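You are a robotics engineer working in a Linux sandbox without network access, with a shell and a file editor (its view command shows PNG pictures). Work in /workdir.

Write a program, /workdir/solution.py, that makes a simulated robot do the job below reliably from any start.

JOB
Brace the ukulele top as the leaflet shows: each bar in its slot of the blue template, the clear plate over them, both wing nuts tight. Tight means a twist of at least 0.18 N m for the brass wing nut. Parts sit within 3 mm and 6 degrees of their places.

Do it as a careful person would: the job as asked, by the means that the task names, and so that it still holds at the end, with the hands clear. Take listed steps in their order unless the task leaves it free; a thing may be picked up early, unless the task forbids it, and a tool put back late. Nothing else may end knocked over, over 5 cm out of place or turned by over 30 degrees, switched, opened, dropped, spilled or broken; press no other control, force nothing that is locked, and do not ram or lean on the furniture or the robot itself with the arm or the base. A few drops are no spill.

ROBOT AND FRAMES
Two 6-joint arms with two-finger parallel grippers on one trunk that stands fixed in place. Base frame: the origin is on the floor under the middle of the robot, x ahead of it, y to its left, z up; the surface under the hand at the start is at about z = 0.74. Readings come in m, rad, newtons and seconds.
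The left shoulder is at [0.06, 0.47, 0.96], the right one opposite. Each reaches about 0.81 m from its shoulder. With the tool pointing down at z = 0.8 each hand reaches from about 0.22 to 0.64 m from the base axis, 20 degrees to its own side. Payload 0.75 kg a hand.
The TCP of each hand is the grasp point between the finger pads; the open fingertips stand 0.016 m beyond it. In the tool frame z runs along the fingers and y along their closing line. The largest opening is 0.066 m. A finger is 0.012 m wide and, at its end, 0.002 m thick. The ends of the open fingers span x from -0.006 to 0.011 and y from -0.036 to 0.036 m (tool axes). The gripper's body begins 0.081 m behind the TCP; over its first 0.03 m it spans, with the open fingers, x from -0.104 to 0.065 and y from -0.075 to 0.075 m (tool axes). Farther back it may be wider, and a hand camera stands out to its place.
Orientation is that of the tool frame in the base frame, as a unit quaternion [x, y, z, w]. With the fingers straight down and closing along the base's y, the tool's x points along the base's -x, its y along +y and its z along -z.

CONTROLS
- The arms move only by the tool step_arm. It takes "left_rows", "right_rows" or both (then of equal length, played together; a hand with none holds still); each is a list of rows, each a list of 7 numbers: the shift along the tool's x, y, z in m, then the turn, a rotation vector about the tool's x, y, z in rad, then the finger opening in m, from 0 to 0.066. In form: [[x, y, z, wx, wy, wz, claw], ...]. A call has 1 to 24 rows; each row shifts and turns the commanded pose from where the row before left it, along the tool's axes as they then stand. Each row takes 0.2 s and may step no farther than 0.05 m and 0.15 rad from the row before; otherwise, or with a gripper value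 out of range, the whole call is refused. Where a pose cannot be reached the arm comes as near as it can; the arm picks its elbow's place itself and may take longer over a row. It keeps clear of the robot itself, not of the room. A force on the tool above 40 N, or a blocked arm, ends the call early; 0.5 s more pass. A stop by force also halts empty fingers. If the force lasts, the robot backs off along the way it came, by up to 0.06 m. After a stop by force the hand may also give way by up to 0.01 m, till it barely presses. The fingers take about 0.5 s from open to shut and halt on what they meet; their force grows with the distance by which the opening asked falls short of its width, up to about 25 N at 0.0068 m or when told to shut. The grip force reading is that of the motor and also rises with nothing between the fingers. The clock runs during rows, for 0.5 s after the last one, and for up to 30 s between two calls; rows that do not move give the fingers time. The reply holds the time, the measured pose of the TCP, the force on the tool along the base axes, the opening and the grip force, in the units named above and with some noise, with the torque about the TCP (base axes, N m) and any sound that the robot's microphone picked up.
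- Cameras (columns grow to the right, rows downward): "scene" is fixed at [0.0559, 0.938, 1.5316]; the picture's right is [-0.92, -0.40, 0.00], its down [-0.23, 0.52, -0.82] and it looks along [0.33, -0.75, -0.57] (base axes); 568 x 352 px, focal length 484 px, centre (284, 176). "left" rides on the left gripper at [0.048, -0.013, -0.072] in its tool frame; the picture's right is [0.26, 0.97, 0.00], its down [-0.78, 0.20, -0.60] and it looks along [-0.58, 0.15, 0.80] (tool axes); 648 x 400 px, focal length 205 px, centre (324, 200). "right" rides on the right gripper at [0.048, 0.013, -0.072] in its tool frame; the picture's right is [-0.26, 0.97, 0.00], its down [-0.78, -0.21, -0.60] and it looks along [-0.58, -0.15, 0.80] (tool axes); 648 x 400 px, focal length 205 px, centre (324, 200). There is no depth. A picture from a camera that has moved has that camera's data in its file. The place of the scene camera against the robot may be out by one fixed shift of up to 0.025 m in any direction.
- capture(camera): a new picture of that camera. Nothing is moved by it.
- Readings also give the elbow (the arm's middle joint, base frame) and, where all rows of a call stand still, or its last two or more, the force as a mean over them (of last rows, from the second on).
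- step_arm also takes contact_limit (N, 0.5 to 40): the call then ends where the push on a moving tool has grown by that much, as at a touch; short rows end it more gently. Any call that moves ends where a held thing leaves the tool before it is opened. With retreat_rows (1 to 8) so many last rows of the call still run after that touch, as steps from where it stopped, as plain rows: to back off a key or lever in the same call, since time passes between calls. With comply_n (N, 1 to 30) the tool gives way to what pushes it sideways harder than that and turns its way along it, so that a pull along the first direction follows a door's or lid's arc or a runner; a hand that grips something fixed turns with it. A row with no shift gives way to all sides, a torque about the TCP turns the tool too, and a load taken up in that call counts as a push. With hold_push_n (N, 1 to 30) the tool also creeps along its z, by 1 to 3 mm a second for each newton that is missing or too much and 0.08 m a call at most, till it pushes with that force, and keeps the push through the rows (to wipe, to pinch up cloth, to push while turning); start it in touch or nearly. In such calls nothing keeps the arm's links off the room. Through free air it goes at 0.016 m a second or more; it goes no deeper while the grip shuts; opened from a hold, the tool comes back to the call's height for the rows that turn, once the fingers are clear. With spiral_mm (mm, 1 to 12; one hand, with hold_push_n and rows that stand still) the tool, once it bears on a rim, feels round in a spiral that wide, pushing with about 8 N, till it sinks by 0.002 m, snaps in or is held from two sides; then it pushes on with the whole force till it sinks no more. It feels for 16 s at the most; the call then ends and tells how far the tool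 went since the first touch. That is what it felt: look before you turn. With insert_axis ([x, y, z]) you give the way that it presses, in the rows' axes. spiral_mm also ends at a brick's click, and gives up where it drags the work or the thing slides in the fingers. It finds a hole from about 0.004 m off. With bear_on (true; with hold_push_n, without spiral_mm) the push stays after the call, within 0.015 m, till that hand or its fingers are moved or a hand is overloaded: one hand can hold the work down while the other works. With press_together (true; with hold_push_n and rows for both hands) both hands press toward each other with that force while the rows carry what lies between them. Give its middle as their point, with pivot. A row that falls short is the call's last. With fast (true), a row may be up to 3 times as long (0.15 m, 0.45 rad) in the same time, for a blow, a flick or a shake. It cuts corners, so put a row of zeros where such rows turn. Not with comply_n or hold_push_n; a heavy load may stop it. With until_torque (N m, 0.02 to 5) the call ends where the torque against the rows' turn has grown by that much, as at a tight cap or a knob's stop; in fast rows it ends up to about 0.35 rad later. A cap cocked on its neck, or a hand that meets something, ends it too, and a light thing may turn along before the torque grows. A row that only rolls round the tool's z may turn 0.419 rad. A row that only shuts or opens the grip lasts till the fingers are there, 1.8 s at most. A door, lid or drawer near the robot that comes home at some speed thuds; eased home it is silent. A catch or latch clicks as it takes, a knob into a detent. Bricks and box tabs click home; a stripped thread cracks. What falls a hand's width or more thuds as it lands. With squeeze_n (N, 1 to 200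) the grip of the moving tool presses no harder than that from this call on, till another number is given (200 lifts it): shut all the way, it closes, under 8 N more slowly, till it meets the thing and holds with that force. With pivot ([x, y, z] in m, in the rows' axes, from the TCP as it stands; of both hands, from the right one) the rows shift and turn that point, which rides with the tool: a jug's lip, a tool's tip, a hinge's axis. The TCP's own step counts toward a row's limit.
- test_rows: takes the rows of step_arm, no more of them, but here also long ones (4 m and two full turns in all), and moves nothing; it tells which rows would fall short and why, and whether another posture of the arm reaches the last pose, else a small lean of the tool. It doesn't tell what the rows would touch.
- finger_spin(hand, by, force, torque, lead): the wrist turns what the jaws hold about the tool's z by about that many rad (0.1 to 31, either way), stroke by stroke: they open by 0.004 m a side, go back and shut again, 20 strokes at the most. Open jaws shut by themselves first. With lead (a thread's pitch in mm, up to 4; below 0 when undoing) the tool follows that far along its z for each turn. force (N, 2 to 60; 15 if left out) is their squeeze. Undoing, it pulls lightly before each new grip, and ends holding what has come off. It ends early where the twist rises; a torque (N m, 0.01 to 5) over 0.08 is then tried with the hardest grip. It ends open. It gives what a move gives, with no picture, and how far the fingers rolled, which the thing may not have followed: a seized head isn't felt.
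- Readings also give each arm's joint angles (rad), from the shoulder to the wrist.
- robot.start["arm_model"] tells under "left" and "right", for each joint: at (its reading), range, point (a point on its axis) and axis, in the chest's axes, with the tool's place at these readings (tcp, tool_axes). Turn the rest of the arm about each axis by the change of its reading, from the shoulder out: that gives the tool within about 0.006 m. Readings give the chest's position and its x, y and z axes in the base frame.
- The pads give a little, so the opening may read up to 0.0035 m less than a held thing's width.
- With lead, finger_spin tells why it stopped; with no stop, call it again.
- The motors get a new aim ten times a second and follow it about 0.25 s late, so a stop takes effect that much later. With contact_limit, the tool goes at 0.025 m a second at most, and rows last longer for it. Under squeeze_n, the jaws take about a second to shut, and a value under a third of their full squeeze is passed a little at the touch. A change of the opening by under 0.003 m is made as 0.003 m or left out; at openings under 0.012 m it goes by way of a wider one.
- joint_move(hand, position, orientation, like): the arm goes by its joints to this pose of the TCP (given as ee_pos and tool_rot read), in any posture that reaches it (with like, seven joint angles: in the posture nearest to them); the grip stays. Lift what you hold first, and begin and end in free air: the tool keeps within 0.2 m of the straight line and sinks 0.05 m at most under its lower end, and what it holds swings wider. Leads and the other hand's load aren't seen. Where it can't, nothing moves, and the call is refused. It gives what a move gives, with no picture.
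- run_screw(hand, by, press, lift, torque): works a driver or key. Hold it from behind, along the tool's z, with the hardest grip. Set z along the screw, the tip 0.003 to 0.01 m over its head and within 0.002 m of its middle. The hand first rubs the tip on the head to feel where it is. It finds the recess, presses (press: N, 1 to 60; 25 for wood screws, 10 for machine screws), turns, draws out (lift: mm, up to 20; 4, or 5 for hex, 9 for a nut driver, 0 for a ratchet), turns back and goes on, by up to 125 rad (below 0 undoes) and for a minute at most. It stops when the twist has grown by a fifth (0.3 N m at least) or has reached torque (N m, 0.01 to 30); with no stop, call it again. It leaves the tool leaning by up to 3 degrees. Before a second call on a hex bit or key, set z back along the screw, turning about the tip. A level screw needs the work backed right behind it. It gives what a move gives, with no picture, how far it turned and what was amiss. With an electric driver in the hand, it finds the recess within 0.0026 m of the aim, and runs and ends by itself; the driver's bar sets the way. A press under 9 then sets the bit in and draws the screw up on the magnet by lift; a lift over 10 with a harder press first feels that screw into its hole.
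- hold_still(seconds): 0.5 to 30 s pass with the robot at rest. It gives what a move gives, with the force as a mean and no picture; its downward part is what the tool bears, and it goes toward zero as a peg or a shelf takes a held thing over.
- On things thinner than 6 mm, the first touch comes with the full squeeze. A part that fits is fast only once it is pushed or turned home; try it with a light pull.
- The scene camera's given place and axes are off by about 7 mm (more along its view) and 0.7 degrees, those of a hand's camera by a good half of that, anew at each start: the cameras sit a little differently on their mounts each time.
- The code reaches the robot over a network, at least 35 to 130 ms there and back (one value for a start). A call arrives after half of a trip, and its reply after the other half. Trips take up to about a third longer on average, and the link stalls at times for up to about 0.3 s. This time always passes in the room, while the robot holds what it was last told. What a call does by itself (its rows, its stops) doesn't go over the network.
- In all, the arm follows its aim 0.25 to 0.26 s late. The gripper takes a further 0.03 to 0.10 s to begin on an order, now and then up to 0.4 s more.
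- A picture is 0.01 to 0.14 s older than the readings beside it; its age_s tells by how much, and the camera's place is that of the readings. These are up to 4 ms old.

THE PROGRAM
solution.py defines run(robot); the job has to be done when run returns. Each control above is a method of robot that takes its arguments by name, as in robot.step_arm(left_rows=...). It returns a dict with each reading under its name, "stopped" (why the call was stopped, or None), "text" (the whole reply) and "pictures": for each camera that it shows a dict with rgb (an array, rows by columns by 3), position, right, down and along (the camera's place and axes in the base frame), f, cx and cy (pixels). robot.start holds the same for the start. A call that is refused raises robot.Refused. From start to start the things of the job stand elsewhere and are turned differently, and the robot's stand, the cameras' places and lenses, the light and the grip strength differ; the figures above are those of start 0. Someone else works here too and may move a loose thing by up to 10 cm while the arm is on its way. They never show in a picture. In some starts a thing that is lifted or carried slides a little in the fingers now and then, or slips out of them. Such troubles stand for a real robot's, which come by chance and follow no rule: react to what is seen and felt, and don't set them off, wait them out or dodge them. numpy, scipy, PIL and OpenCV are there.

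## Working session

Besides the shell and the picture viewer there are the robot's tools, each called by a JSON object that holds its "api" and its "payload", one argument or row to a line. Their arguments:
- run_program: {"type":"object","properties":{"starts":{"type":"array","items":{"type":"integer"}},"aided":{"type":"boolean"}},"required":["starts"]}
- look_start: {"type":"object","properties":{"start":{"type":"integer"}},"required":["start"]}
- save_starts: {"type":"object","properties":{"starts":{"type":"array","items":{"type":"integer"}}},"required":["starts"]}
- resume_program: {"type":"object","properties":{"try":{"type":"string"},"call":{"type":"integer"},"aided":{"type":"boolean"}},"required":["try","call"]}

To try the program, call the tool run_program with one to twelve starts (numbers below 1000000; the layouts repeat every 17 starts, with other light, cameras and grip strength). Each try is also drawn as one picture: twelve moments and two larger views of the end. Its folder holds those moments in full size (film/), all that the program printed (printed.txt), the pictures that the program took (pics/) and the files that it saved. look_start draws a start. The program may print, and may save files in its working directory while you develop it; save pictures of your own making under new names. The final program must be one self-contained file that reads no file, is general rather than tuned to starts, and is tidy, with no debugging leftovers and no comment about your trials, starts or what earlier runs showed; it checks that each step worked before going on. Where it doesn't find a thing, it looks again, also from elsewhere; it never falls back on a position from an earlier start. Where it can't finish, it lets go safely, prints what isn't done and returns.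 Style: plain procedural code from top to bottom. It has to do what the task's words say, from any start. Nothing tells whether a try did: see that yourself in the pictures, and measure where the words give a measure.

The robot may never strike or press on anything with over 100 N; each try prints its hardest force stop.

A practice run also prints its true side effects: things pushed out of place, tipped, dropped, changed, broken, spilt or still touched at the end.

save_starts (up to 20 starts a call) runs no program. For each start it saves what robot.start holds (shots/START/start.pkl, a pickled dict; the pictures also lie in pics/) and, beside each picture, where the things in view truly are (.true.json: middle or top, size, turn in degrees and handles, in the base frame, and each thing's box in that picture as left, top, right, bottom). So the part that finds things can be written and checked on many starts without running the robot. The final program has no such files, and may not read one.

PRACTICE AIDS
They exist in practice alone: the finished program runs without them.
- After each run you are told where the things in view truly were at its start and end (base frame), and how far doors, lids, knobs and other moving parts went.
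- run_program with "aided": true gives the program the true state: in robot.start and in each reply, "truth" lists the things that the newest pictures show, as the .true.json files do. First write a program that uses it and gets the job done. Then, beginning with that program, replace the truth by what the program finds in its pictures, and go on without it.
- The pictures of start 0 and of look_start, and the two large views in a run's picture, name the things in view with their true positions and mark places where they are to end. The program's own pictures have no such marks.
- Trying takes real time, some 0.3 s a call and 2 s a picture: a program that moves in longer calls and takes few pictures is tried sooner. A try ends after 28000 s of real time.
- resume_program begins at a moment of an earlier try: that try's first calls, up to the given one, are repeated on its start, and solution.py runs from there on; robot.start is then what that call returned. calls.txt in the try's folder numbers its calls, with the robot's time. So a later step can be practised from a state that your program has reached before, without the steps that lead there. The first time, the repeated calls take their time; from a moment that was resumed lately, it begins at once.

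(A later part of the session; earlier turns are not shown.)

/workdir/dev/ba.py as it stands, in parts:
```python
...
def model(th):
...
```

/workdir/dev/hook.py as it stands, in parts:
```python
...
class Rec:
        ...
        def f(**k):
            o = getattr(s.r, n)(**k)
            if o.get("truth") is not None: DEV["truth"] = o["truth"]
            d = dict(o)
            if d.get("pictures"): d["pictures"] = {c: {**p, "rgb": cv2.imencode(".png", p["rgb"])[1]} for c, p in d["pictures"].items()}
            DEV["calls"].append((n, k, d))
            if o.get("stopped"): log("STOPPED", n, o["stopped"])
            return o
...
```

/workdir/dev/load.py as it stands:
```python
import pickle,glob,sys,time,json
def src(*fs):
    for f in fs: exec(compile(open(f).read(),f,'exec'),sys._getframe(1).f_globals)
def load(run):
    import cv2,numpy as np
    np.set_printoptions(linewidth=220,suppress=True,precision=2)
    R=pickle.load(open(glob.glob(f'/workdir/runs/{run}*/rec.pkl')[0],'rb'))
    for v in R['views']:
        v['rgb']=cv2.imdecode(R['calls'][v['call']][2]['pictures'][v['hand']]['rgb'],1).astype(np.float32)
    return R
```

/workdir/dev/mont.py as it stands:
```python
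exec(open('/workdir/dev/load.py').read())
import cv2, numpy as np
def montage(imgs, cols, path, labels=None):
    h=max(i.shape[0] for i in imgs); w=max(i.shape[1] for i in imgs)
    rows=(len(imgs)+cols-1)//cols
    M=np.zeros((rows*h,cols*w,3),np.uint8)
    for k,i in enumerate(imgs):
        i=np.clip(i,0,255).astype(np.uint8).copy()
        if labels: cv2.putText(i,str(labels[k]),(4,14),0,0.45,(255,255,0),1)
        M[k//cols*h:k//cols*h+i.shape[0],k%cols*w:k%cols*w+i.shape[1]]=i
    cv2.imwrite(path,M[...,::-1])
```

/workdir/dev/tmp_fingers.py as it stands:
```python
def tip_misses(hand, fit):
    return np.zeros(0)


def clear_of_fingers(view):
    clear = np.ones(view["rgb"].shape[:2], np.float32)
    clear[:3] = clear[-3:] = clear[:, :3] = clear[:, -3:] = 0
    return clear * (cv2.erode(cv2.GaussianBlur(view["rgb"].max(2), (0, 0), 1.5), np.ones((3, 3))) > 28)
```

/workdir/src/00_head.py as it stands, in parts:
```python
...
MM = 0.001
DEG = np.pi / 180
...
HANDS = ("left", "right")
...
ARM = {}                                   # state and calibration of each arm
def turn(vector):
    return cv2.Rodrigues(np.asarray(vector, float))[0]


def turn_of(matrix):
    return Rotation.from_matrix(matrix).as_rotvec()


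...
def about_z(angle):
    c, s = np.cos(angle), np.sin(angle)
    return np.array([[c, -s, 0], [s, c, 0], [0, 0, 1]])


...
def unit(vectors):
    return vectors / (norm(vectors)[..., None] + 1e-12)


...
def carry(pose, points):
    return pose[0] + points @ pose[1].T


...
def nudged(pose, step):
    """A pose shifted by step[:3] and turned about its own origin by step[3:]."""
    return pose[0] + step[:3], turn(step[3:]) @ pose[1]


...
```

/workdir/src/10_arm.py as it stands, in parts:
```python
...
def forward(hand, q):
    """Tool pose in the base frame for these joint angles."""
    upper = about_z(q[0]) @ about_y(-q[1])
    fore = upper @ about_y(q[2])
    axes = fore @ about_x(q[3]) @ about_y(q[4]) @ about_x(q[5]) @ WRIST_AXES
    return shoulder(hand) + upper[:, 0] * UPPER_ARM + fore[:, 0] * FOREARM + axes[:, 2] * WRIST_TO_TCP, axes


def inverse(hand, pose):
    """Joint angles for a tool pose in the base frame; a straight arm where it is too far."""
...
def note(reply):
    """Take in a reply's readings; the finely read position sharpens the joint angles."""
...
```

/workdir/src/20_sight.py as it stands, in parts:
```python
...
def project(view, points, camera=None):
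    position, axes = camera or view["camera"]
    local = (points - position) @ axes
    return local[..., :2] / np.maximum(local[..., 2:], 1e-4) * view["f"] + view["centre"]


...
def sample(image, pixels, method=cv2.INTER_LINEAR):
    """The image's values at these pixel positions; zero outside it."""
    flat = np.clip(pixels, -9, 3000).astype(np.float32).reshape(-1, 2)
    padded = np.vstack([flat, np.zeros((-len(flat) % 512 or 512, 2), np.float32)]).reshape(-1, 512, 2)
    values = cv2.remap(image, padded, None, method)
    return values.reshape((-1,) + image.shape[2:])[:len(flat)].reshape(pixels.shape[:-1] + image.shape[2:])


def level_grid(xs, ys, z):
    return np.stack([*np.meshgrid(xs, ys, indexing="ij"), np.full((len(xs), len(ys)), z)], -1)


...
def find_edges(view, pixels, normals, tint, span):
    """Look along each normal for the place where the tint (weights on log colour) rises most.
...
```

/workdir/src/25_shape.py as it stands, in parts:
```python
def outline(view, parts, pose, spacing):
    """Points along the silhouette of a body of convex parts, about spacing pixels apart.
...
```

View /workdir/v/a.png

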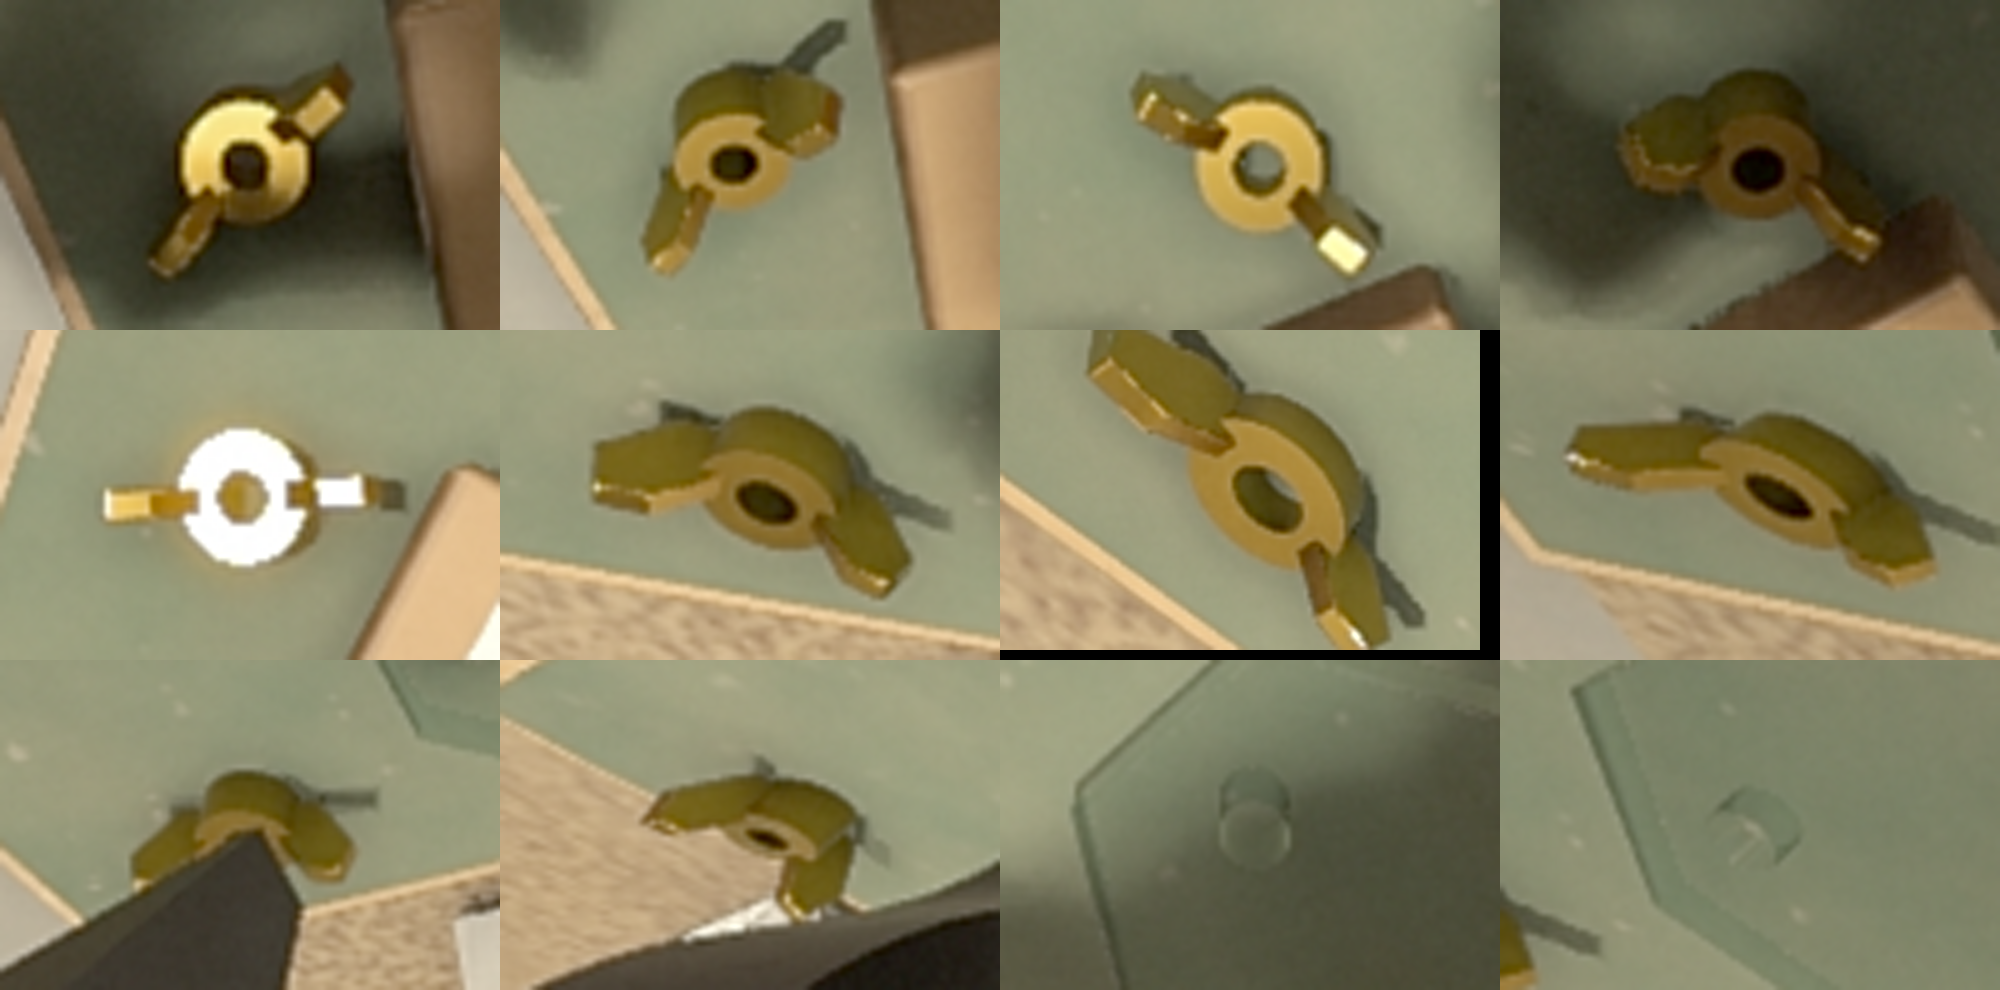

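```bash
cd /workdir && cat > dev/shapes.py <<'EOF'
exec(open('dev/mont.py').read())
src('src/00_head.py','src/10_arm.py','src/20_sight.py','src/25_shape.py','dev/tmp_fingers.py')
V=pickle.load(open('dev/v8.pkl','rb'))
for v in V:
    v['rgb']=v['rgb'].astype(np.float32); v['clear']=clear_of_fingers(v); v['camera']=v['pred']
def prism(profile,w): return np.array([[x,s*w/2,z] for x,z in profile for s in(-1,1)])*MM
def bar(p):
    L,W,H,top,end=p; return [prism([(s*a,z) for s in(-1,1) for a,z in((L/2,0),(L/2,end),(top/2,H))],W)]
def nut(p):
    r0,r1,h,t=p[:4]; a=np.arange(24)*15*DEG
    hub=np.vstack([np.c_[r*np.cos(a),r*np.sin(a),z+0*a] for r,z in((r0,0),(r1,h))])*MM
    prof=np.reshape(p[4:],(-1,2)); return [hub,prism(prof,t),prism(prof*[-1,1],t)]
def box(p): return [prism([(s*p[0]/2,z) for s in(-1,1) for z in(p[2],p[3])],p[1])]
def sdist(v,parts,pose,f):
    d=[]
    for P in parts:
        px=project(v,carry(pose,P)); h=px[cv2.convexHull(px.astype(np.float32),returnPoints=False)[:,0]]
        w=unit((np.roll(h,-1,0)-h)[:,::-1]*[1,-1]); d.append((f@w.T-(h*w).sum(1)).max(1))
    return np.min(d,0)
def fit(name,model,p,sig,pose,ids,tint,zoom=4):
    p0=np.array(p,float); n=len(p); x=np.r_[p0,np.zeros(6+2*len(ids))]
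    P=lambda x:nudged(pose,x[n:n+6]*np.r_[[MM]*3,[0.01]*3])
    def W(x,k): return {**V[ids[k]],'centre':V[ids[k]]['centre']+x[n+6+2*k:][:2]}
    for span in (8,6,4,3,2,2,2):
        D=[]
        for k in range(len(ids)):
            v=W(x,k); _,px,nn=outline(v,model(x[:n]),P(x),1.5); f,s=find_edges(v,px,nn,np.tile(tint,(len(px),1)),span); D.append(f[s>0.04])
        def res(x):
            r=np.concatenate([sdist(W(x,k),model(x[:n]),P(x),D[k]) for k in range(len(ids))])/max(0.35,span/5)
            return np.r_[np.sign(r)*np.sqrt(np.log1p(r*r))*0.7,(x[:n]-p0)/sig/(1 if span<5 else .1),x[n:n+6]/[20,20,1,.5,.5,20],x[n+6:]/1.5]
        r=least_squares(res,x,diff_step=None,max_nfev=12,jac='3-point'); x=r.x
    sd=np.sqrt(np.diag(np.linalg.inv(r.jac.T@r.jac)))
    print(name,x[:n],'+-',sd[:n],'\n   pose',P(x)[0]*1000,turn_of(P(x)[1])/DEG,'shift',np.abs(x[n+6:]).max(),'rms',np.sqrt(np.mean(r.fun**2)))
    out=[]
    for k in range(len(ids)):
        v=W(x,k); _,px,nn=outline(v,model(x[:n]),P(x),2); c=np.clip(px.mean(0),[50,33],[598,366]); o=(c-[50,33]).astype(int)
        im=cv2.resize(255*(v['rgb'][o[1]:o[1]+66,o[0]:o[0]+100]/255)**.65,None,fx=zoom,fy=zoom,interpolation=cv2.INTER_CUBIC)
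        for q in px: cv2.circle(im,tuple(((q-o+.5)*zoom).astype(int).tolist()),1,(255,0,255),-1)
        out.append(im)
    return out
def at(x,y,yaw,z=7): return np.array([x+4,y-4,z])*MM,about_z(yaw*DEG)
T=np.array([-1.5,1,0.5]); ims=[]
if __name__=='__main__':
    ims+=fit('sb',bar,[42,7,13,16,6],3,at(-20,238,90),[16,17,18,19,20,21],T)[:4]
    ims+=fit('lb',bar,[88,7,13,55,6],5,at(25,238,90),[16,17,18,19,20,21,22],T)[3:5]
    ims+=fit('sc',bar,[84,9,13,55,6],5,at(160,238,90),[20,21,22,23,24,31],T)[3:5]
    ims+=fit('lc',bar,[108,9,13,70,6],5,at(205,238,90),[20,21,22,23,24,31],T)[3:5]
    ims+=fit('nut',nut,[7.5,7,8,3.4, 5,2, 13,5, 17,12, 15.5,17, 11,17, 5,8],2,at(199,-193,76),[46,47,48,50,41],np.array([-.7,-.3,1]))[:4]
    ims+=fit('handle',box,[120,14,6,26],4,at(175,0,90),[46,47,48,49,50,51],T)[2:4]
    montage(ims,4,'v/a.png')
EOF
export OMP_NUM_THREADS=1 OPENBLAS_NUM_THREADS=1; time python3 dev/shapes.py
```

```text
sb [42.20526876  7.00142397 12.85863689 17.77305911  6.8870619 ] +- [0.22820202 0.11297244 0.24542958 0.98163173 0.27568049] 
   pose [-16.12269118 233.69681609   6.5972735 ] [7.77666257e-02 6.06055241e-02 8.99929618e+01] shift 1.5593946096007083 rms 0.35173224700692357
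lb [88.47497939  6.98151481 12.9027     64.12205151  6.99472411] +- [0.35169538 0.10497819 0.14460366 0.70077563 0.19095766] 
   pose [ 29.48323833 233.75412509   6.6919856 ] [-0.15328144  0.1684805  89.77391787] shift 0.9893988624018906 rms 0.29823419225605713
sc [83.0887614   8.50142031 12.60215189 59.29138513  6.75257483] +- [0.36705965 0.14717162 0.13529629 0.53063369 0.15380278] 
   pose [162.66637655 233.83953521   8.32714411] [6.69099204e-02 1.10816057e-02 8.98608877e+01] shift 2.086438471730362 rms 0.2685182339924591
lc [107.04275407   8.82088238  12.46756051  82.98174687   6.35296081] +- [0.57629352 0.31270302 0.20318007 0.73769906 0.21361807] 
   pose [208.16514298 234.01440068   8.16211514] [ 2.71349919e-02 -1.38164732e-02  9.00582752e+01] shift 1.652311938955973 rms 0.41018805931292196
nut [ 7.45332791  7.58424605  8.93800341  3.21120844  5.37870016  0.70822604
 11.21621764  2.41976955 16.91976681 11.08836417 14.9094782  17.00625951
  9.86681628 15.60215531  4.71416604  8.19894053] +- [0.09430924 0.13705104 0.22183553 0.14199352 1.92718761 0.82076429
 0.24770283 0.34961623 0.10519963 0.19380549 0.12629031 0.21607485
 0.22712521 0.24767238 1.16701419 1.64986865] 
   pose [ 202.45610005 -197.96568832    6.64825766] [9.94025440e-02 2.02602040e-02 7.57233311e+01] shift 1.2699062371521894 rms 0.37335474589074985
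handle [126.69784934  20.16859225   6.96487747  21.85423027] +- [1.25118709 0.42423127 1.6247256  1.50944776] 
   pose [178.54276717   1.65399445   6.80126675] [ 0.24916544 -0.22816189 90.00653207] shift 5.2917972275467795 rms 0.4712289360411698
real	0m50.099s
user	0m48.685s
sys	0m1.311s
```

View /workdir/v/a.png

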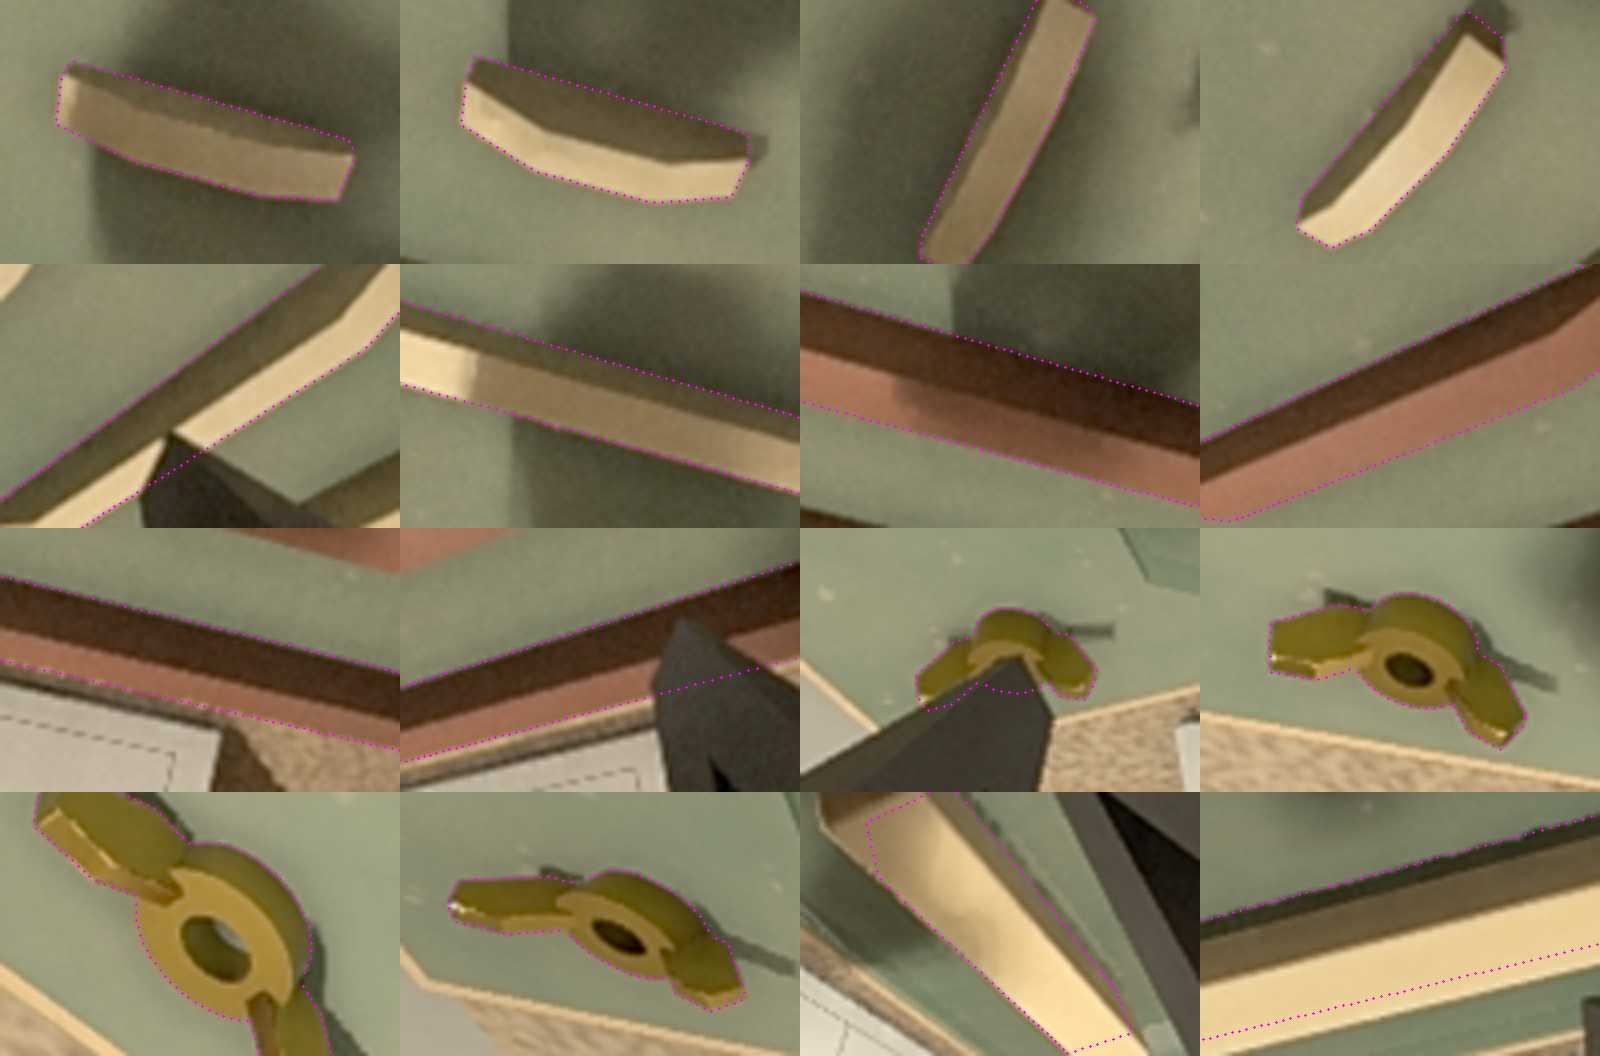

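```bash
cd /workdir && cat > dev/sh2.py <<'EOF'
__name__='x'
exec(open('dev/shapes.py').read())
ims=fit('handle',box,[140,16,8,26],4,at(175,0,90),[46,47,48,49,50,51],T)
# rectified top views at plate top z=13 & 15
out=[]
for i in (47,48,49,50,51):
    g=level_grid(np.arange(120,240,.25)*MM,np.arange(-185,185,.25)*MM,0.015)
    im=sample(V[i]['rgb'],project(V[i],g),cv2.INTER_CUBIC); l=im.mean(2,keepdims=True)
    out.append(np.clip(128*im/(cv2.GaussianBlur(l,(0,0),12)[...,None]+3),0,255)[60:420])
montage(out,1,'v/a.png')
def tri(obs):
    r=least_squares(lambda p:np.concatenate([project(V[i],p)-np.array(px) for i,px in obs]),[.2,0,0]); return r.x*1000-[4,-4,0], np.abs(r.fun).max()
print('leaflet base right',tri([(46,(292,198)),(47,(880-648,185)),(49,(137,600-400)),(50,(773-648,543-400))]))
print('leaflet base left',tri([(49,(592,118)),(16,(273,322)),(17,(933-648,267)),(21,(936-648,683-400)),(22,(1585-1296,655-400))]))
EOF
export OMP_NUM_THREADS=1 OPENBLAS_NUM_THREADS=1; time python3 dev/sh2.py
```

```text
handle [144.2754427   19.48317553   9.6982278   24.69614552] +- [1.1264585  0.25662106 1.52599552 1.32831575] 
   pose [177.25219185   4.04438111   7.0247356 ] [ 0.2197548  -0.15708384 89.99909974] shift 4.493719401011076 rms 0.3949659092657451
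leaflet base right (array([ 195.38409763, -162.12620905,   41.68135173]), np.float64(47.687489094437154))
leaflet base left (array([166.66267098, 185.11928569,  17.15537753]), np.float64(155.74459871349683))
real	0m9.902s
user	0m7.455s
sys	0m2.476s
```

View /workdir/v/a.png

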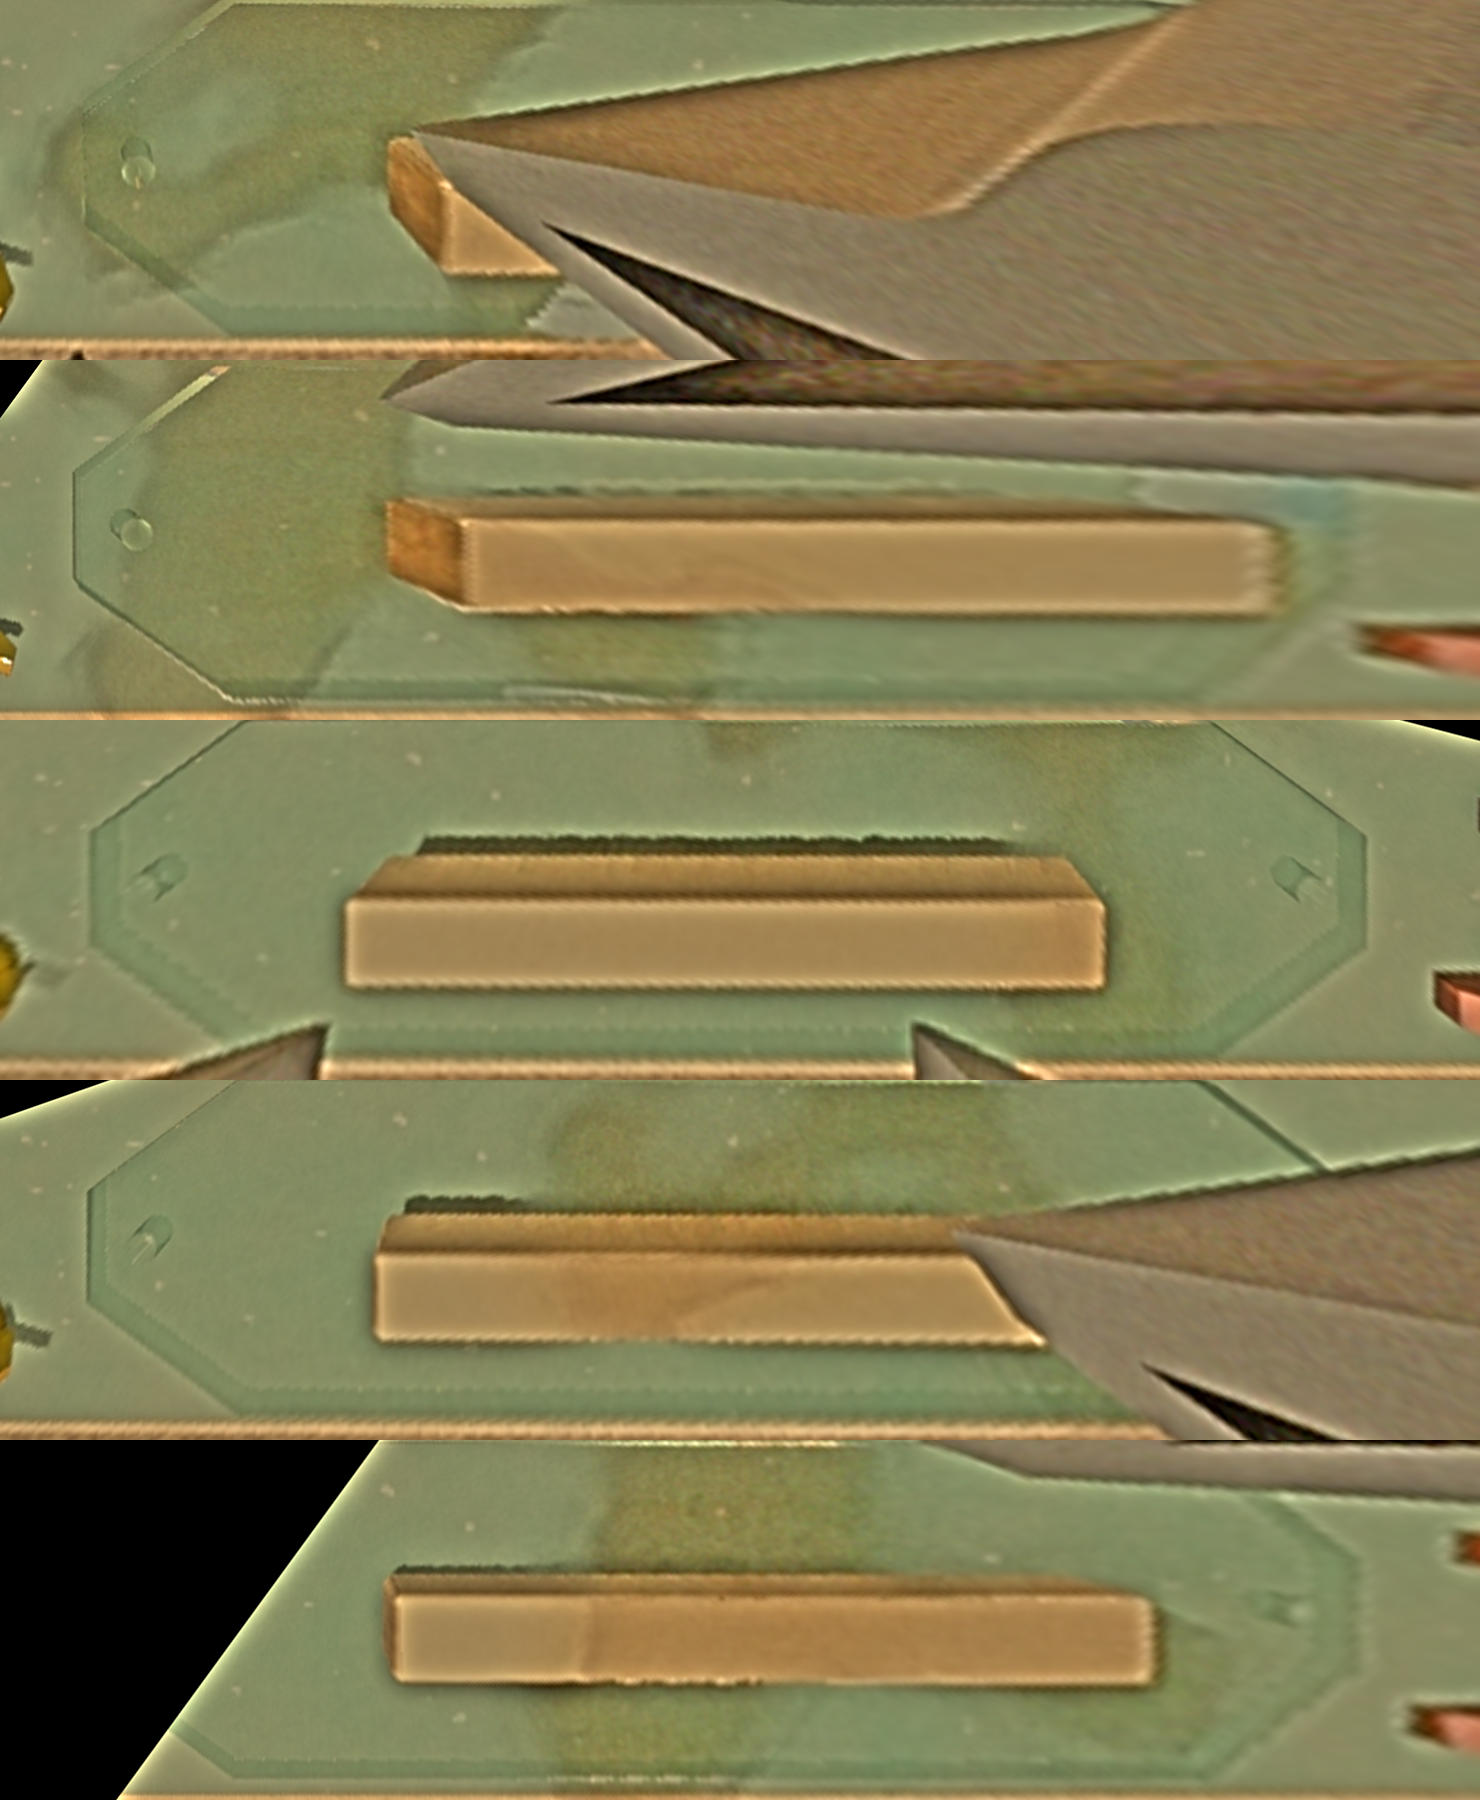

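```bash
cd /workdir && cat > dev/sh2.py <<'EOF'
__name__='x'
exec(open('dev/shapes.py').read())
ims=fit('handle',box,[170,20,8,26],1,at(175,0,90),[46,47,48,49,50,51],T)
def tri(obs):
    r=least_squares(lambda p:np.concatenate([project(V[i],p)-np.array(px) for i,px in obs]),[.2,0,0]); return r.x*1000-[4,-4,0], np.abs(r.fun).max()
print('leaflet base right',tri([(46,(292,198)),(47,(232,185)),(50,(125,143))]))
print('leaflet base left',tri([(49,(592,118)),(16,(273,322)),(17,(285,267)),(20,(288,283)),(21,(289,255))]))
def bx(x0,x1,y0,y1,z0,z1): return np.array([[x,y,z] for x in(x0,x1) for y in(y0,y1) for z in(z0,z1)])*MM
def grip(gap):
    P=[]
    for s in(-1,1):
        f=np.array([[8.3,0,16],[8.3,1.6,16],[-1.6,0,16],[-1.6,1.6,16],[-22,7.5,-62],[-22,24,-62],[23,7.5,-62],[23,24,-62],[31,6,-48],[31,19,-48]])*MM
        c=bx(-24,24,7,42,-62,-81)
        for a in(f,c): a[:,1]=s*(a[:,1]+gap/2); P.append(a)
    return P+[bx(-35,35,-52,52,-81,-111),bx(-104,-50,-22,22,-81,-125),bx(-35,35,-30,30,-111,-200)]
out=[]
for i in (28,30,32,36,38,34):
    v=V[i]; z=4; o=np.array([225,40]); im=cv2.resize(255*(v['rgb'][40:270,225:415]/255)**.5,None,fx=z,fy=z,interpolation=cv2.INTER_CUBIC)
    T=[w for w in pickle.load(open('runs/008_start0/rec.pkl','rb'))['views']][i]['tools']['left']
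    for P in grip(v['gaps']['left']):
        px=project(v,carry(T,P)); h=cv2.convexHull(((px-o+.5)*z).astype(np.int32)); cv2.polylines(im,[h],True,(0,255,0),1)
    out.append(im[:800,60:700])
montage(out,3,'v/a.png')
EOF
export OMP_NUM_THREADS=1 OPENBLAS_NUM_THREADS=1; time python3 dev/sh2.py
```

```text
handle [169.17565606  19.15839222   8.88176022  24.82263559] +- [0.60958818 0.16708698 0.65873677 0.60915613] 
   pose [178.00130399  -4.76375738   6.7044041 ] [ 0.1356415   0.19583665 89.78965246] shift 4.647091267836587 rms 0.455203069720026
leaflet base right (array([ 238.7338897 , -175.15695581,    5.68918096]), np.float64(1.971571556902063))
leaflet base left (array([236.97882901, 246.1757022 ,   4.33536436]), np.float64(14.38578649131432))
real	0m9.043s
user	0m7.342s
sys	0m1.894s
```

View /workdir/v/a.png

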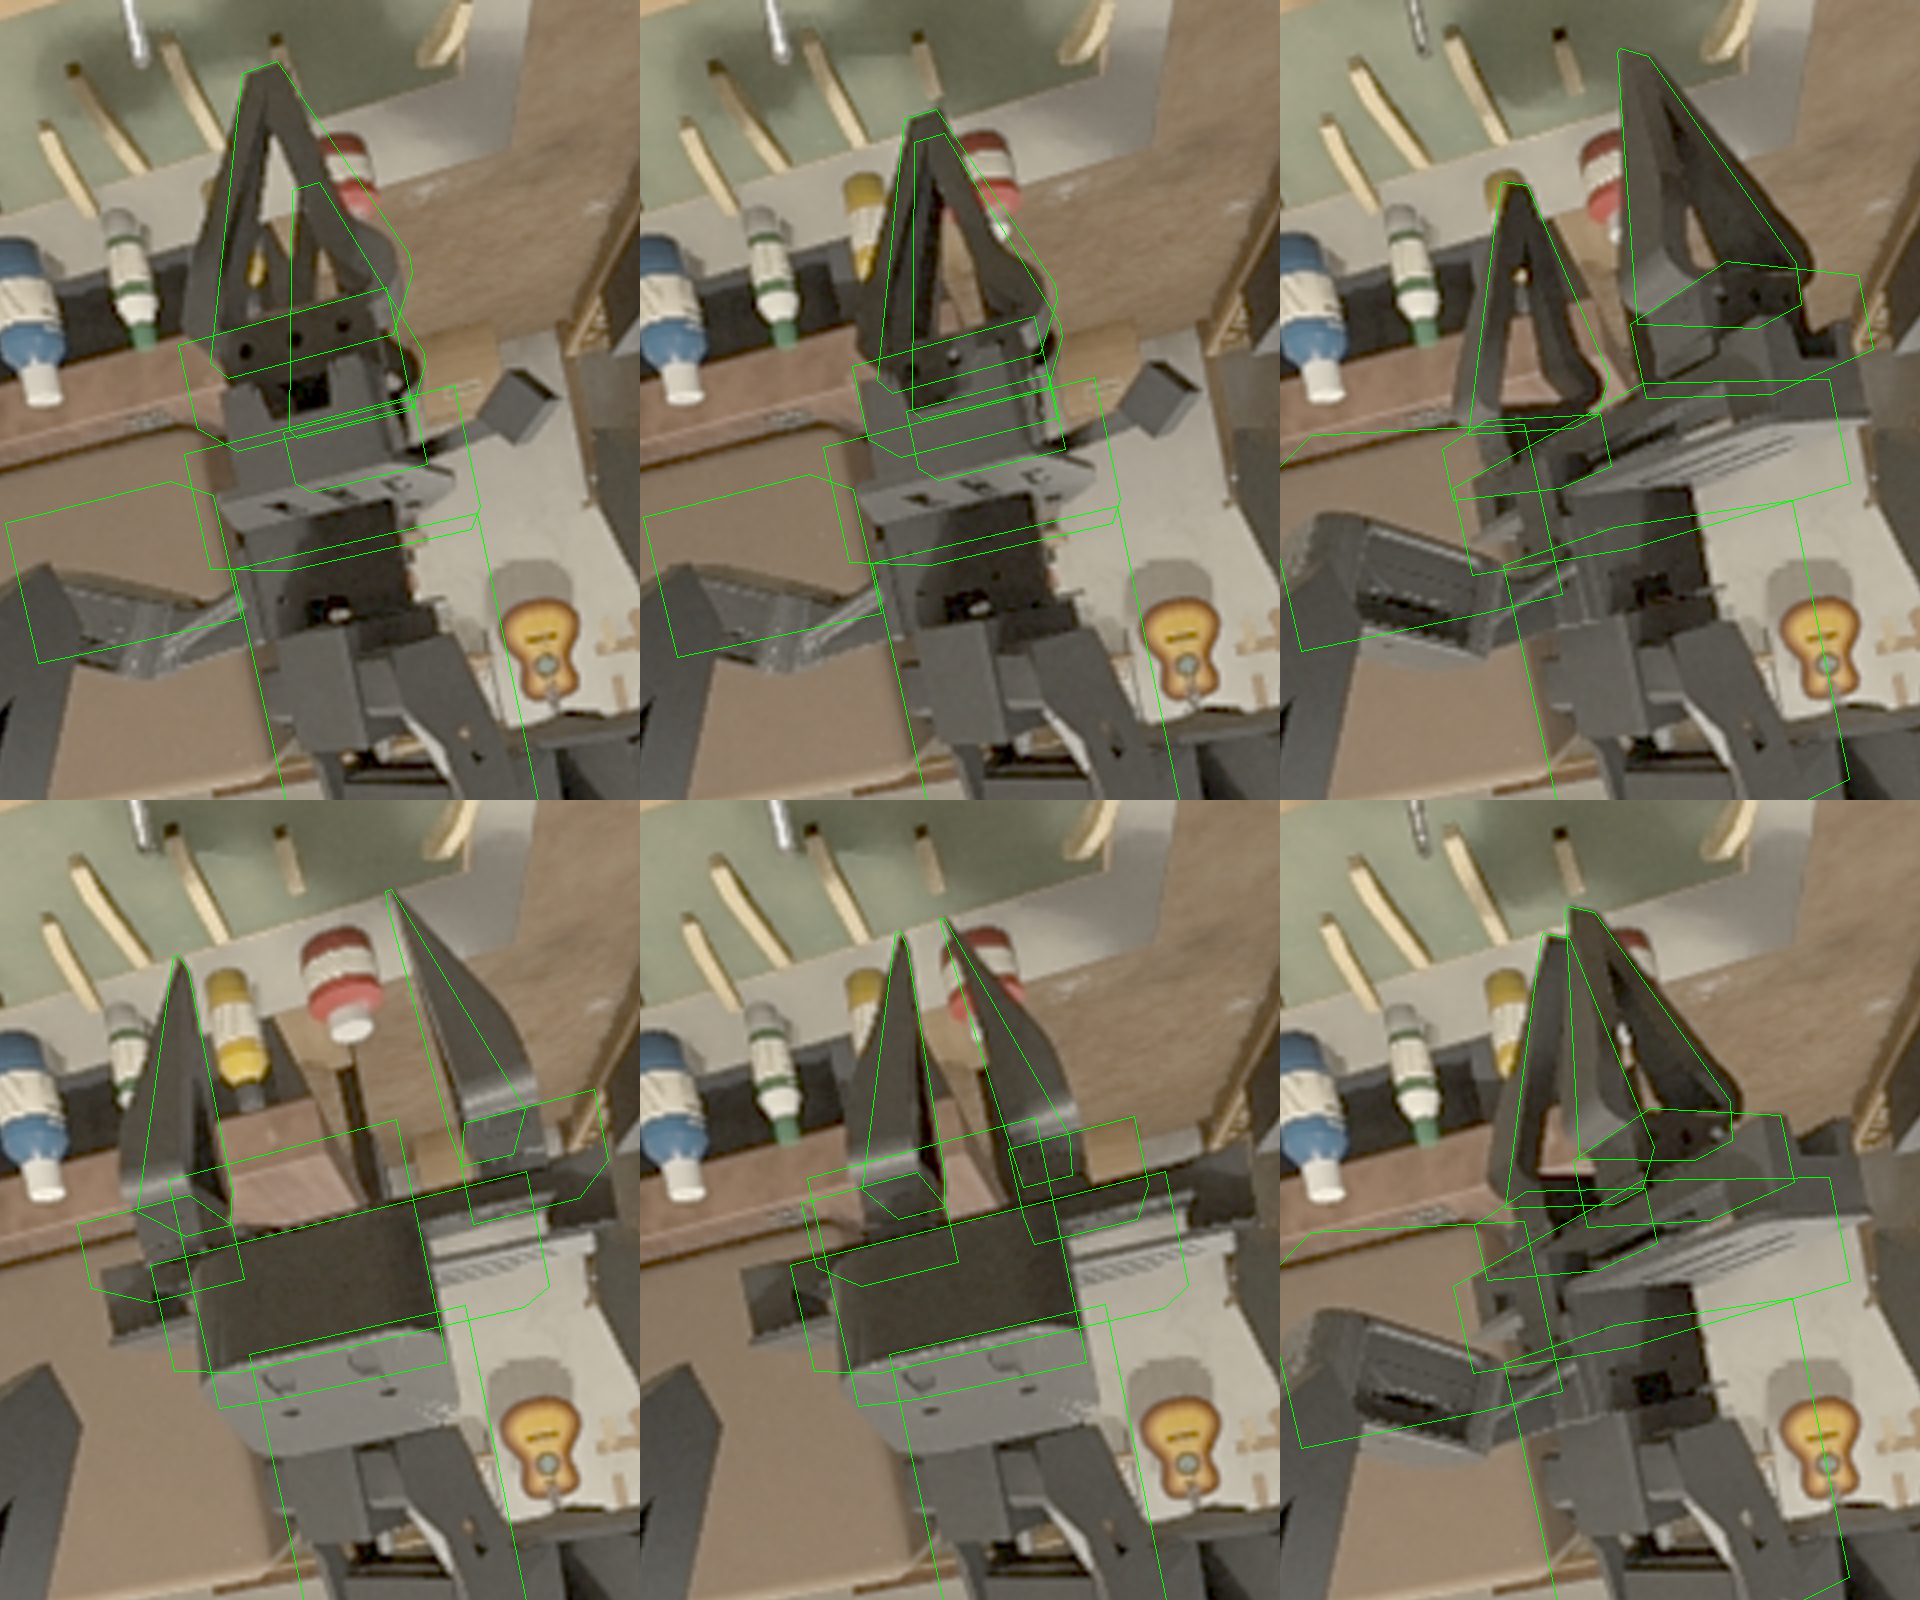

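```bash
cd /workdir
cat dev/exp2.py; cat > dev/j9.py <<'EOF'
exec(open('dev/mont.py').read())
src('src/00_head.py','src/10_arm.py')
R=load('009_start5'); h='left'
for hh in HANDS: ARM[hh]={}
note(R['start']); cmd=forward(h,ARM[h]['q'])
for i,(n,k,o) in enumerate(R['calls']):
    if n!='step_arm': continue
    note(o)
    if h+'_rows' not in k: continue
    for r in k[h+'_rows']: cmd=cmd[0]+cmd[1]@r[:3],cmd[1]@turn(r[3:6])
    q=ARM[h]['q']
    if i<34: print(i,len(k[h+'_rows']),np.round((inverse(h,cmd)-q)*1000,1),np.round(inverse(h,cmd)*1000%100,1))
EOF
python3 dev/j9.py
```

```text
def run(robot):
    begin(robot); h="left"; B=DEAD_BAND
    for p,Rr in (([0.40,0.14,0.88],DOWN),([0.53,0.10,0.88],about_y(-0.3)@about_x(-0.2)@DOWN)):
        q=inverse(h,(np.array(p),Rr)); play(h,[q])
        sg=np.array([1,-1,1,1,1,1]); rng=np.random.default_rng(0)
        for name in ("back","backslow","dither","ditherfast","lift"):
            g=np.array(p); aim=(g.copy(),Rr); E=[]
            for i in range(6):
                c=inverse(h,aim)
                if name=="back": A=[c-sg*3*B,c-sg*3*B,c-sg*B,c]
                if name=="backslow": A=[c-sg*3*B,c-sg*3*B]+[c-sg*B*t for t in (1,.75,.5,.25,0)]
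                if name=="dither": A=[c+sg*B*t for t in (2,2,-1.7,-1.7,1.4,1.4,-1.1,-1.1,.8,.8,0)]
                if name=="ditherfast": A=[c+sg*B*t for t in (3,-2.5,2,-1.6,1.2,-.8,0)]
                if name=="lift": A=[inverse(h,shifted(aim,t*MM*UP)) for t in (25,25,10,5,0)]
                play(h,A); e=forward(h,ARM[h]["q"])[0]-g; E.append(e*1000)
                aim=shifted(aim,-e*(1 if i==0 else 0.6))
            log(name,np.round(E,1).tolist())
0 5 [ -4.4  -6.9   1.7   2.  -10.3  -2.5] [ 29.5  72.8  65.  100.   78.6  29.5]
1 4 [  4.1 -12.4   5.6   4.8  -1.6  -0.5] [ 29.5  72.8  65.  100.   78.6  29.5]
2 4 [ 1.3 -7.   9.1  6.9 -1.3  3.5] [ 35.5  70.2  87.4 100.   53.6  35.5]
3 4 [ -0.  -11.4   7.7   4.9  -2.7   4.3] [ 34.3  73.2  89.  100.   54.9  34.3]
4 4 [  2.  -10.    9.6   2.8  -2.7   3.5] [ 32.5  72.3  89.9 100.   53.2  32.5]
5 4 [ 3.9 -3.8 11.7  5.1 -3.2  5.6] [ 32.6  72.9  91.6 100.   52.1  32.6]
6 4 [ -1.   -3.2  23.8   5.3 -11.4  -4.7] [ 34.3  75.3  90.7 100.   55.4  34.3]
7 7 [ 4.1 -5.6 11.5  2.8 -5.6  0.5] [ 29.5  72.8  65.  100.   78.6  29.5]
8 7 [ 3.4 -7.3  9.8  3.2  0.8  0.8] [ 34.8  74.   88.3 100.   56.5  34.8]
9 7 [ 0.9 -6.1  8.4  3.2  0.1 -2.6] [ 34.4  75.6  91.7 100.   54.7  34.4]
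10 7 [ 2.7 -9.7 -1.6  2.   5.8 -1.3] [ 32.7  75.8  90.2 100.   56.4  32.7]
11 7 [ 3.4 -9.9  2.9  2.8 -1.2  2.9] [ 32.9  73.5  83.1 100.   61.2  32.9]
12 7 [ 3.6 -7.4  7.2  3.   0.7 -0.5] [ 33.5  71.5  81.5 100.   60.8  33.5]
13 11 [-2.4 16.   1.2  2.  -1.8 -4.5] [ 29.5  72.8  65.  100.   78.6  29.5]
14 11 [ 0.8  7.8  2.8  2.  -5.3 -6. ] [28.  77.8 47.5  0.   1.1 28. ]
15 11 [ 2.3  5.   3.5  2.8 -7.8 -0.1] [29.9 75.6 53.1  0.  93.3 29.9]
16 11 [-7.1  4.9 -0.7  5.1 -2.9 -7.3] [31.7 73.4 56.3  0.  87.9 31.7]
17 11 [-1.2 10.4 -1.7  0.2 -2.5 -2.7] [27.3 72.7 55.6  0.  88.  27.3]
18 11 [  0.9  16.8  21.6   5.  -17.   -2. ] [28.  73.4 50.7  0.  93.5 28. ]
19 9 [-4.9  9.  -0.7  6.9  3.3 -4.5] [29.5 72.8 65.   0.  78.6 29.5]
20 8 [ 0.3  0.5  2.2  7.   0.5 -8.7] [27.3 77.7 57.3  0.  91.2 27.3]
21 9 [-5.   4.3  2.2  3.2 -2.1 -5.5] [30.5 75.9 64.6  0.  82.  30.5]
22 9 [-1.4  7.4 -0.7  5.   3.7 -6.3] [27.7 75.  63.5  0.  82.3 27.7]
23 9 [-2.1 11.   0.7  3.3  0.6 -4.9] [29.1 76.4 61.1  0.  86.2 29.1]
24 8 [-1.   1.7  0.9  7.  -4.1 -3.1] [28.9 77.1 57.5  0.  90.4 28.9]
25 5 [-0.3 -8.1  4.3  5.1 -4.  -2.5] [29.5 72.8 65.   0.  78.6 29.5]
26 5 [  0.9 -10.    4.1   4.9  -3.9  -0.8] [31.2 69.8 78.   0.  62.6 31.2]
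27 5 [ 0.5 -4.6  7.8  5.3 -3.4 -2.2] [31.8 69.4 79.2  0.  61.  31.8]
28 5 [ 0.4 -9.3  7.3  5.2 -6.7 -2. ] [32.  72.1 81.3  0.  61.6 32. ]
29 5 [ 0.2 -6.8  5.5  5.1 -3.7 -2.1] [31.9 70.7 82.3  0.  59.2 31.9]
30 5 [ 0.1 -8.2  6.8  5.1 -5.2 -2.2] [31.8 71.2 80.9  0.  61.1 31.8]
31 3 [ -0.4   4.1  10.    8.6 -18.7   5.1] [24.4 69.5 49.3 32.5 33.2 40.1]
32 4 [ 3.2  2.4 12.   9.4 -2.6  0.1] [24.4 69.5 49.3 32.5 33.2 40.1]
33 4 [-2.5 -4.7  1.6  8.9  8.8 -4.7] [30.8 76.2 70.7 30.  18.4 47.3]
```

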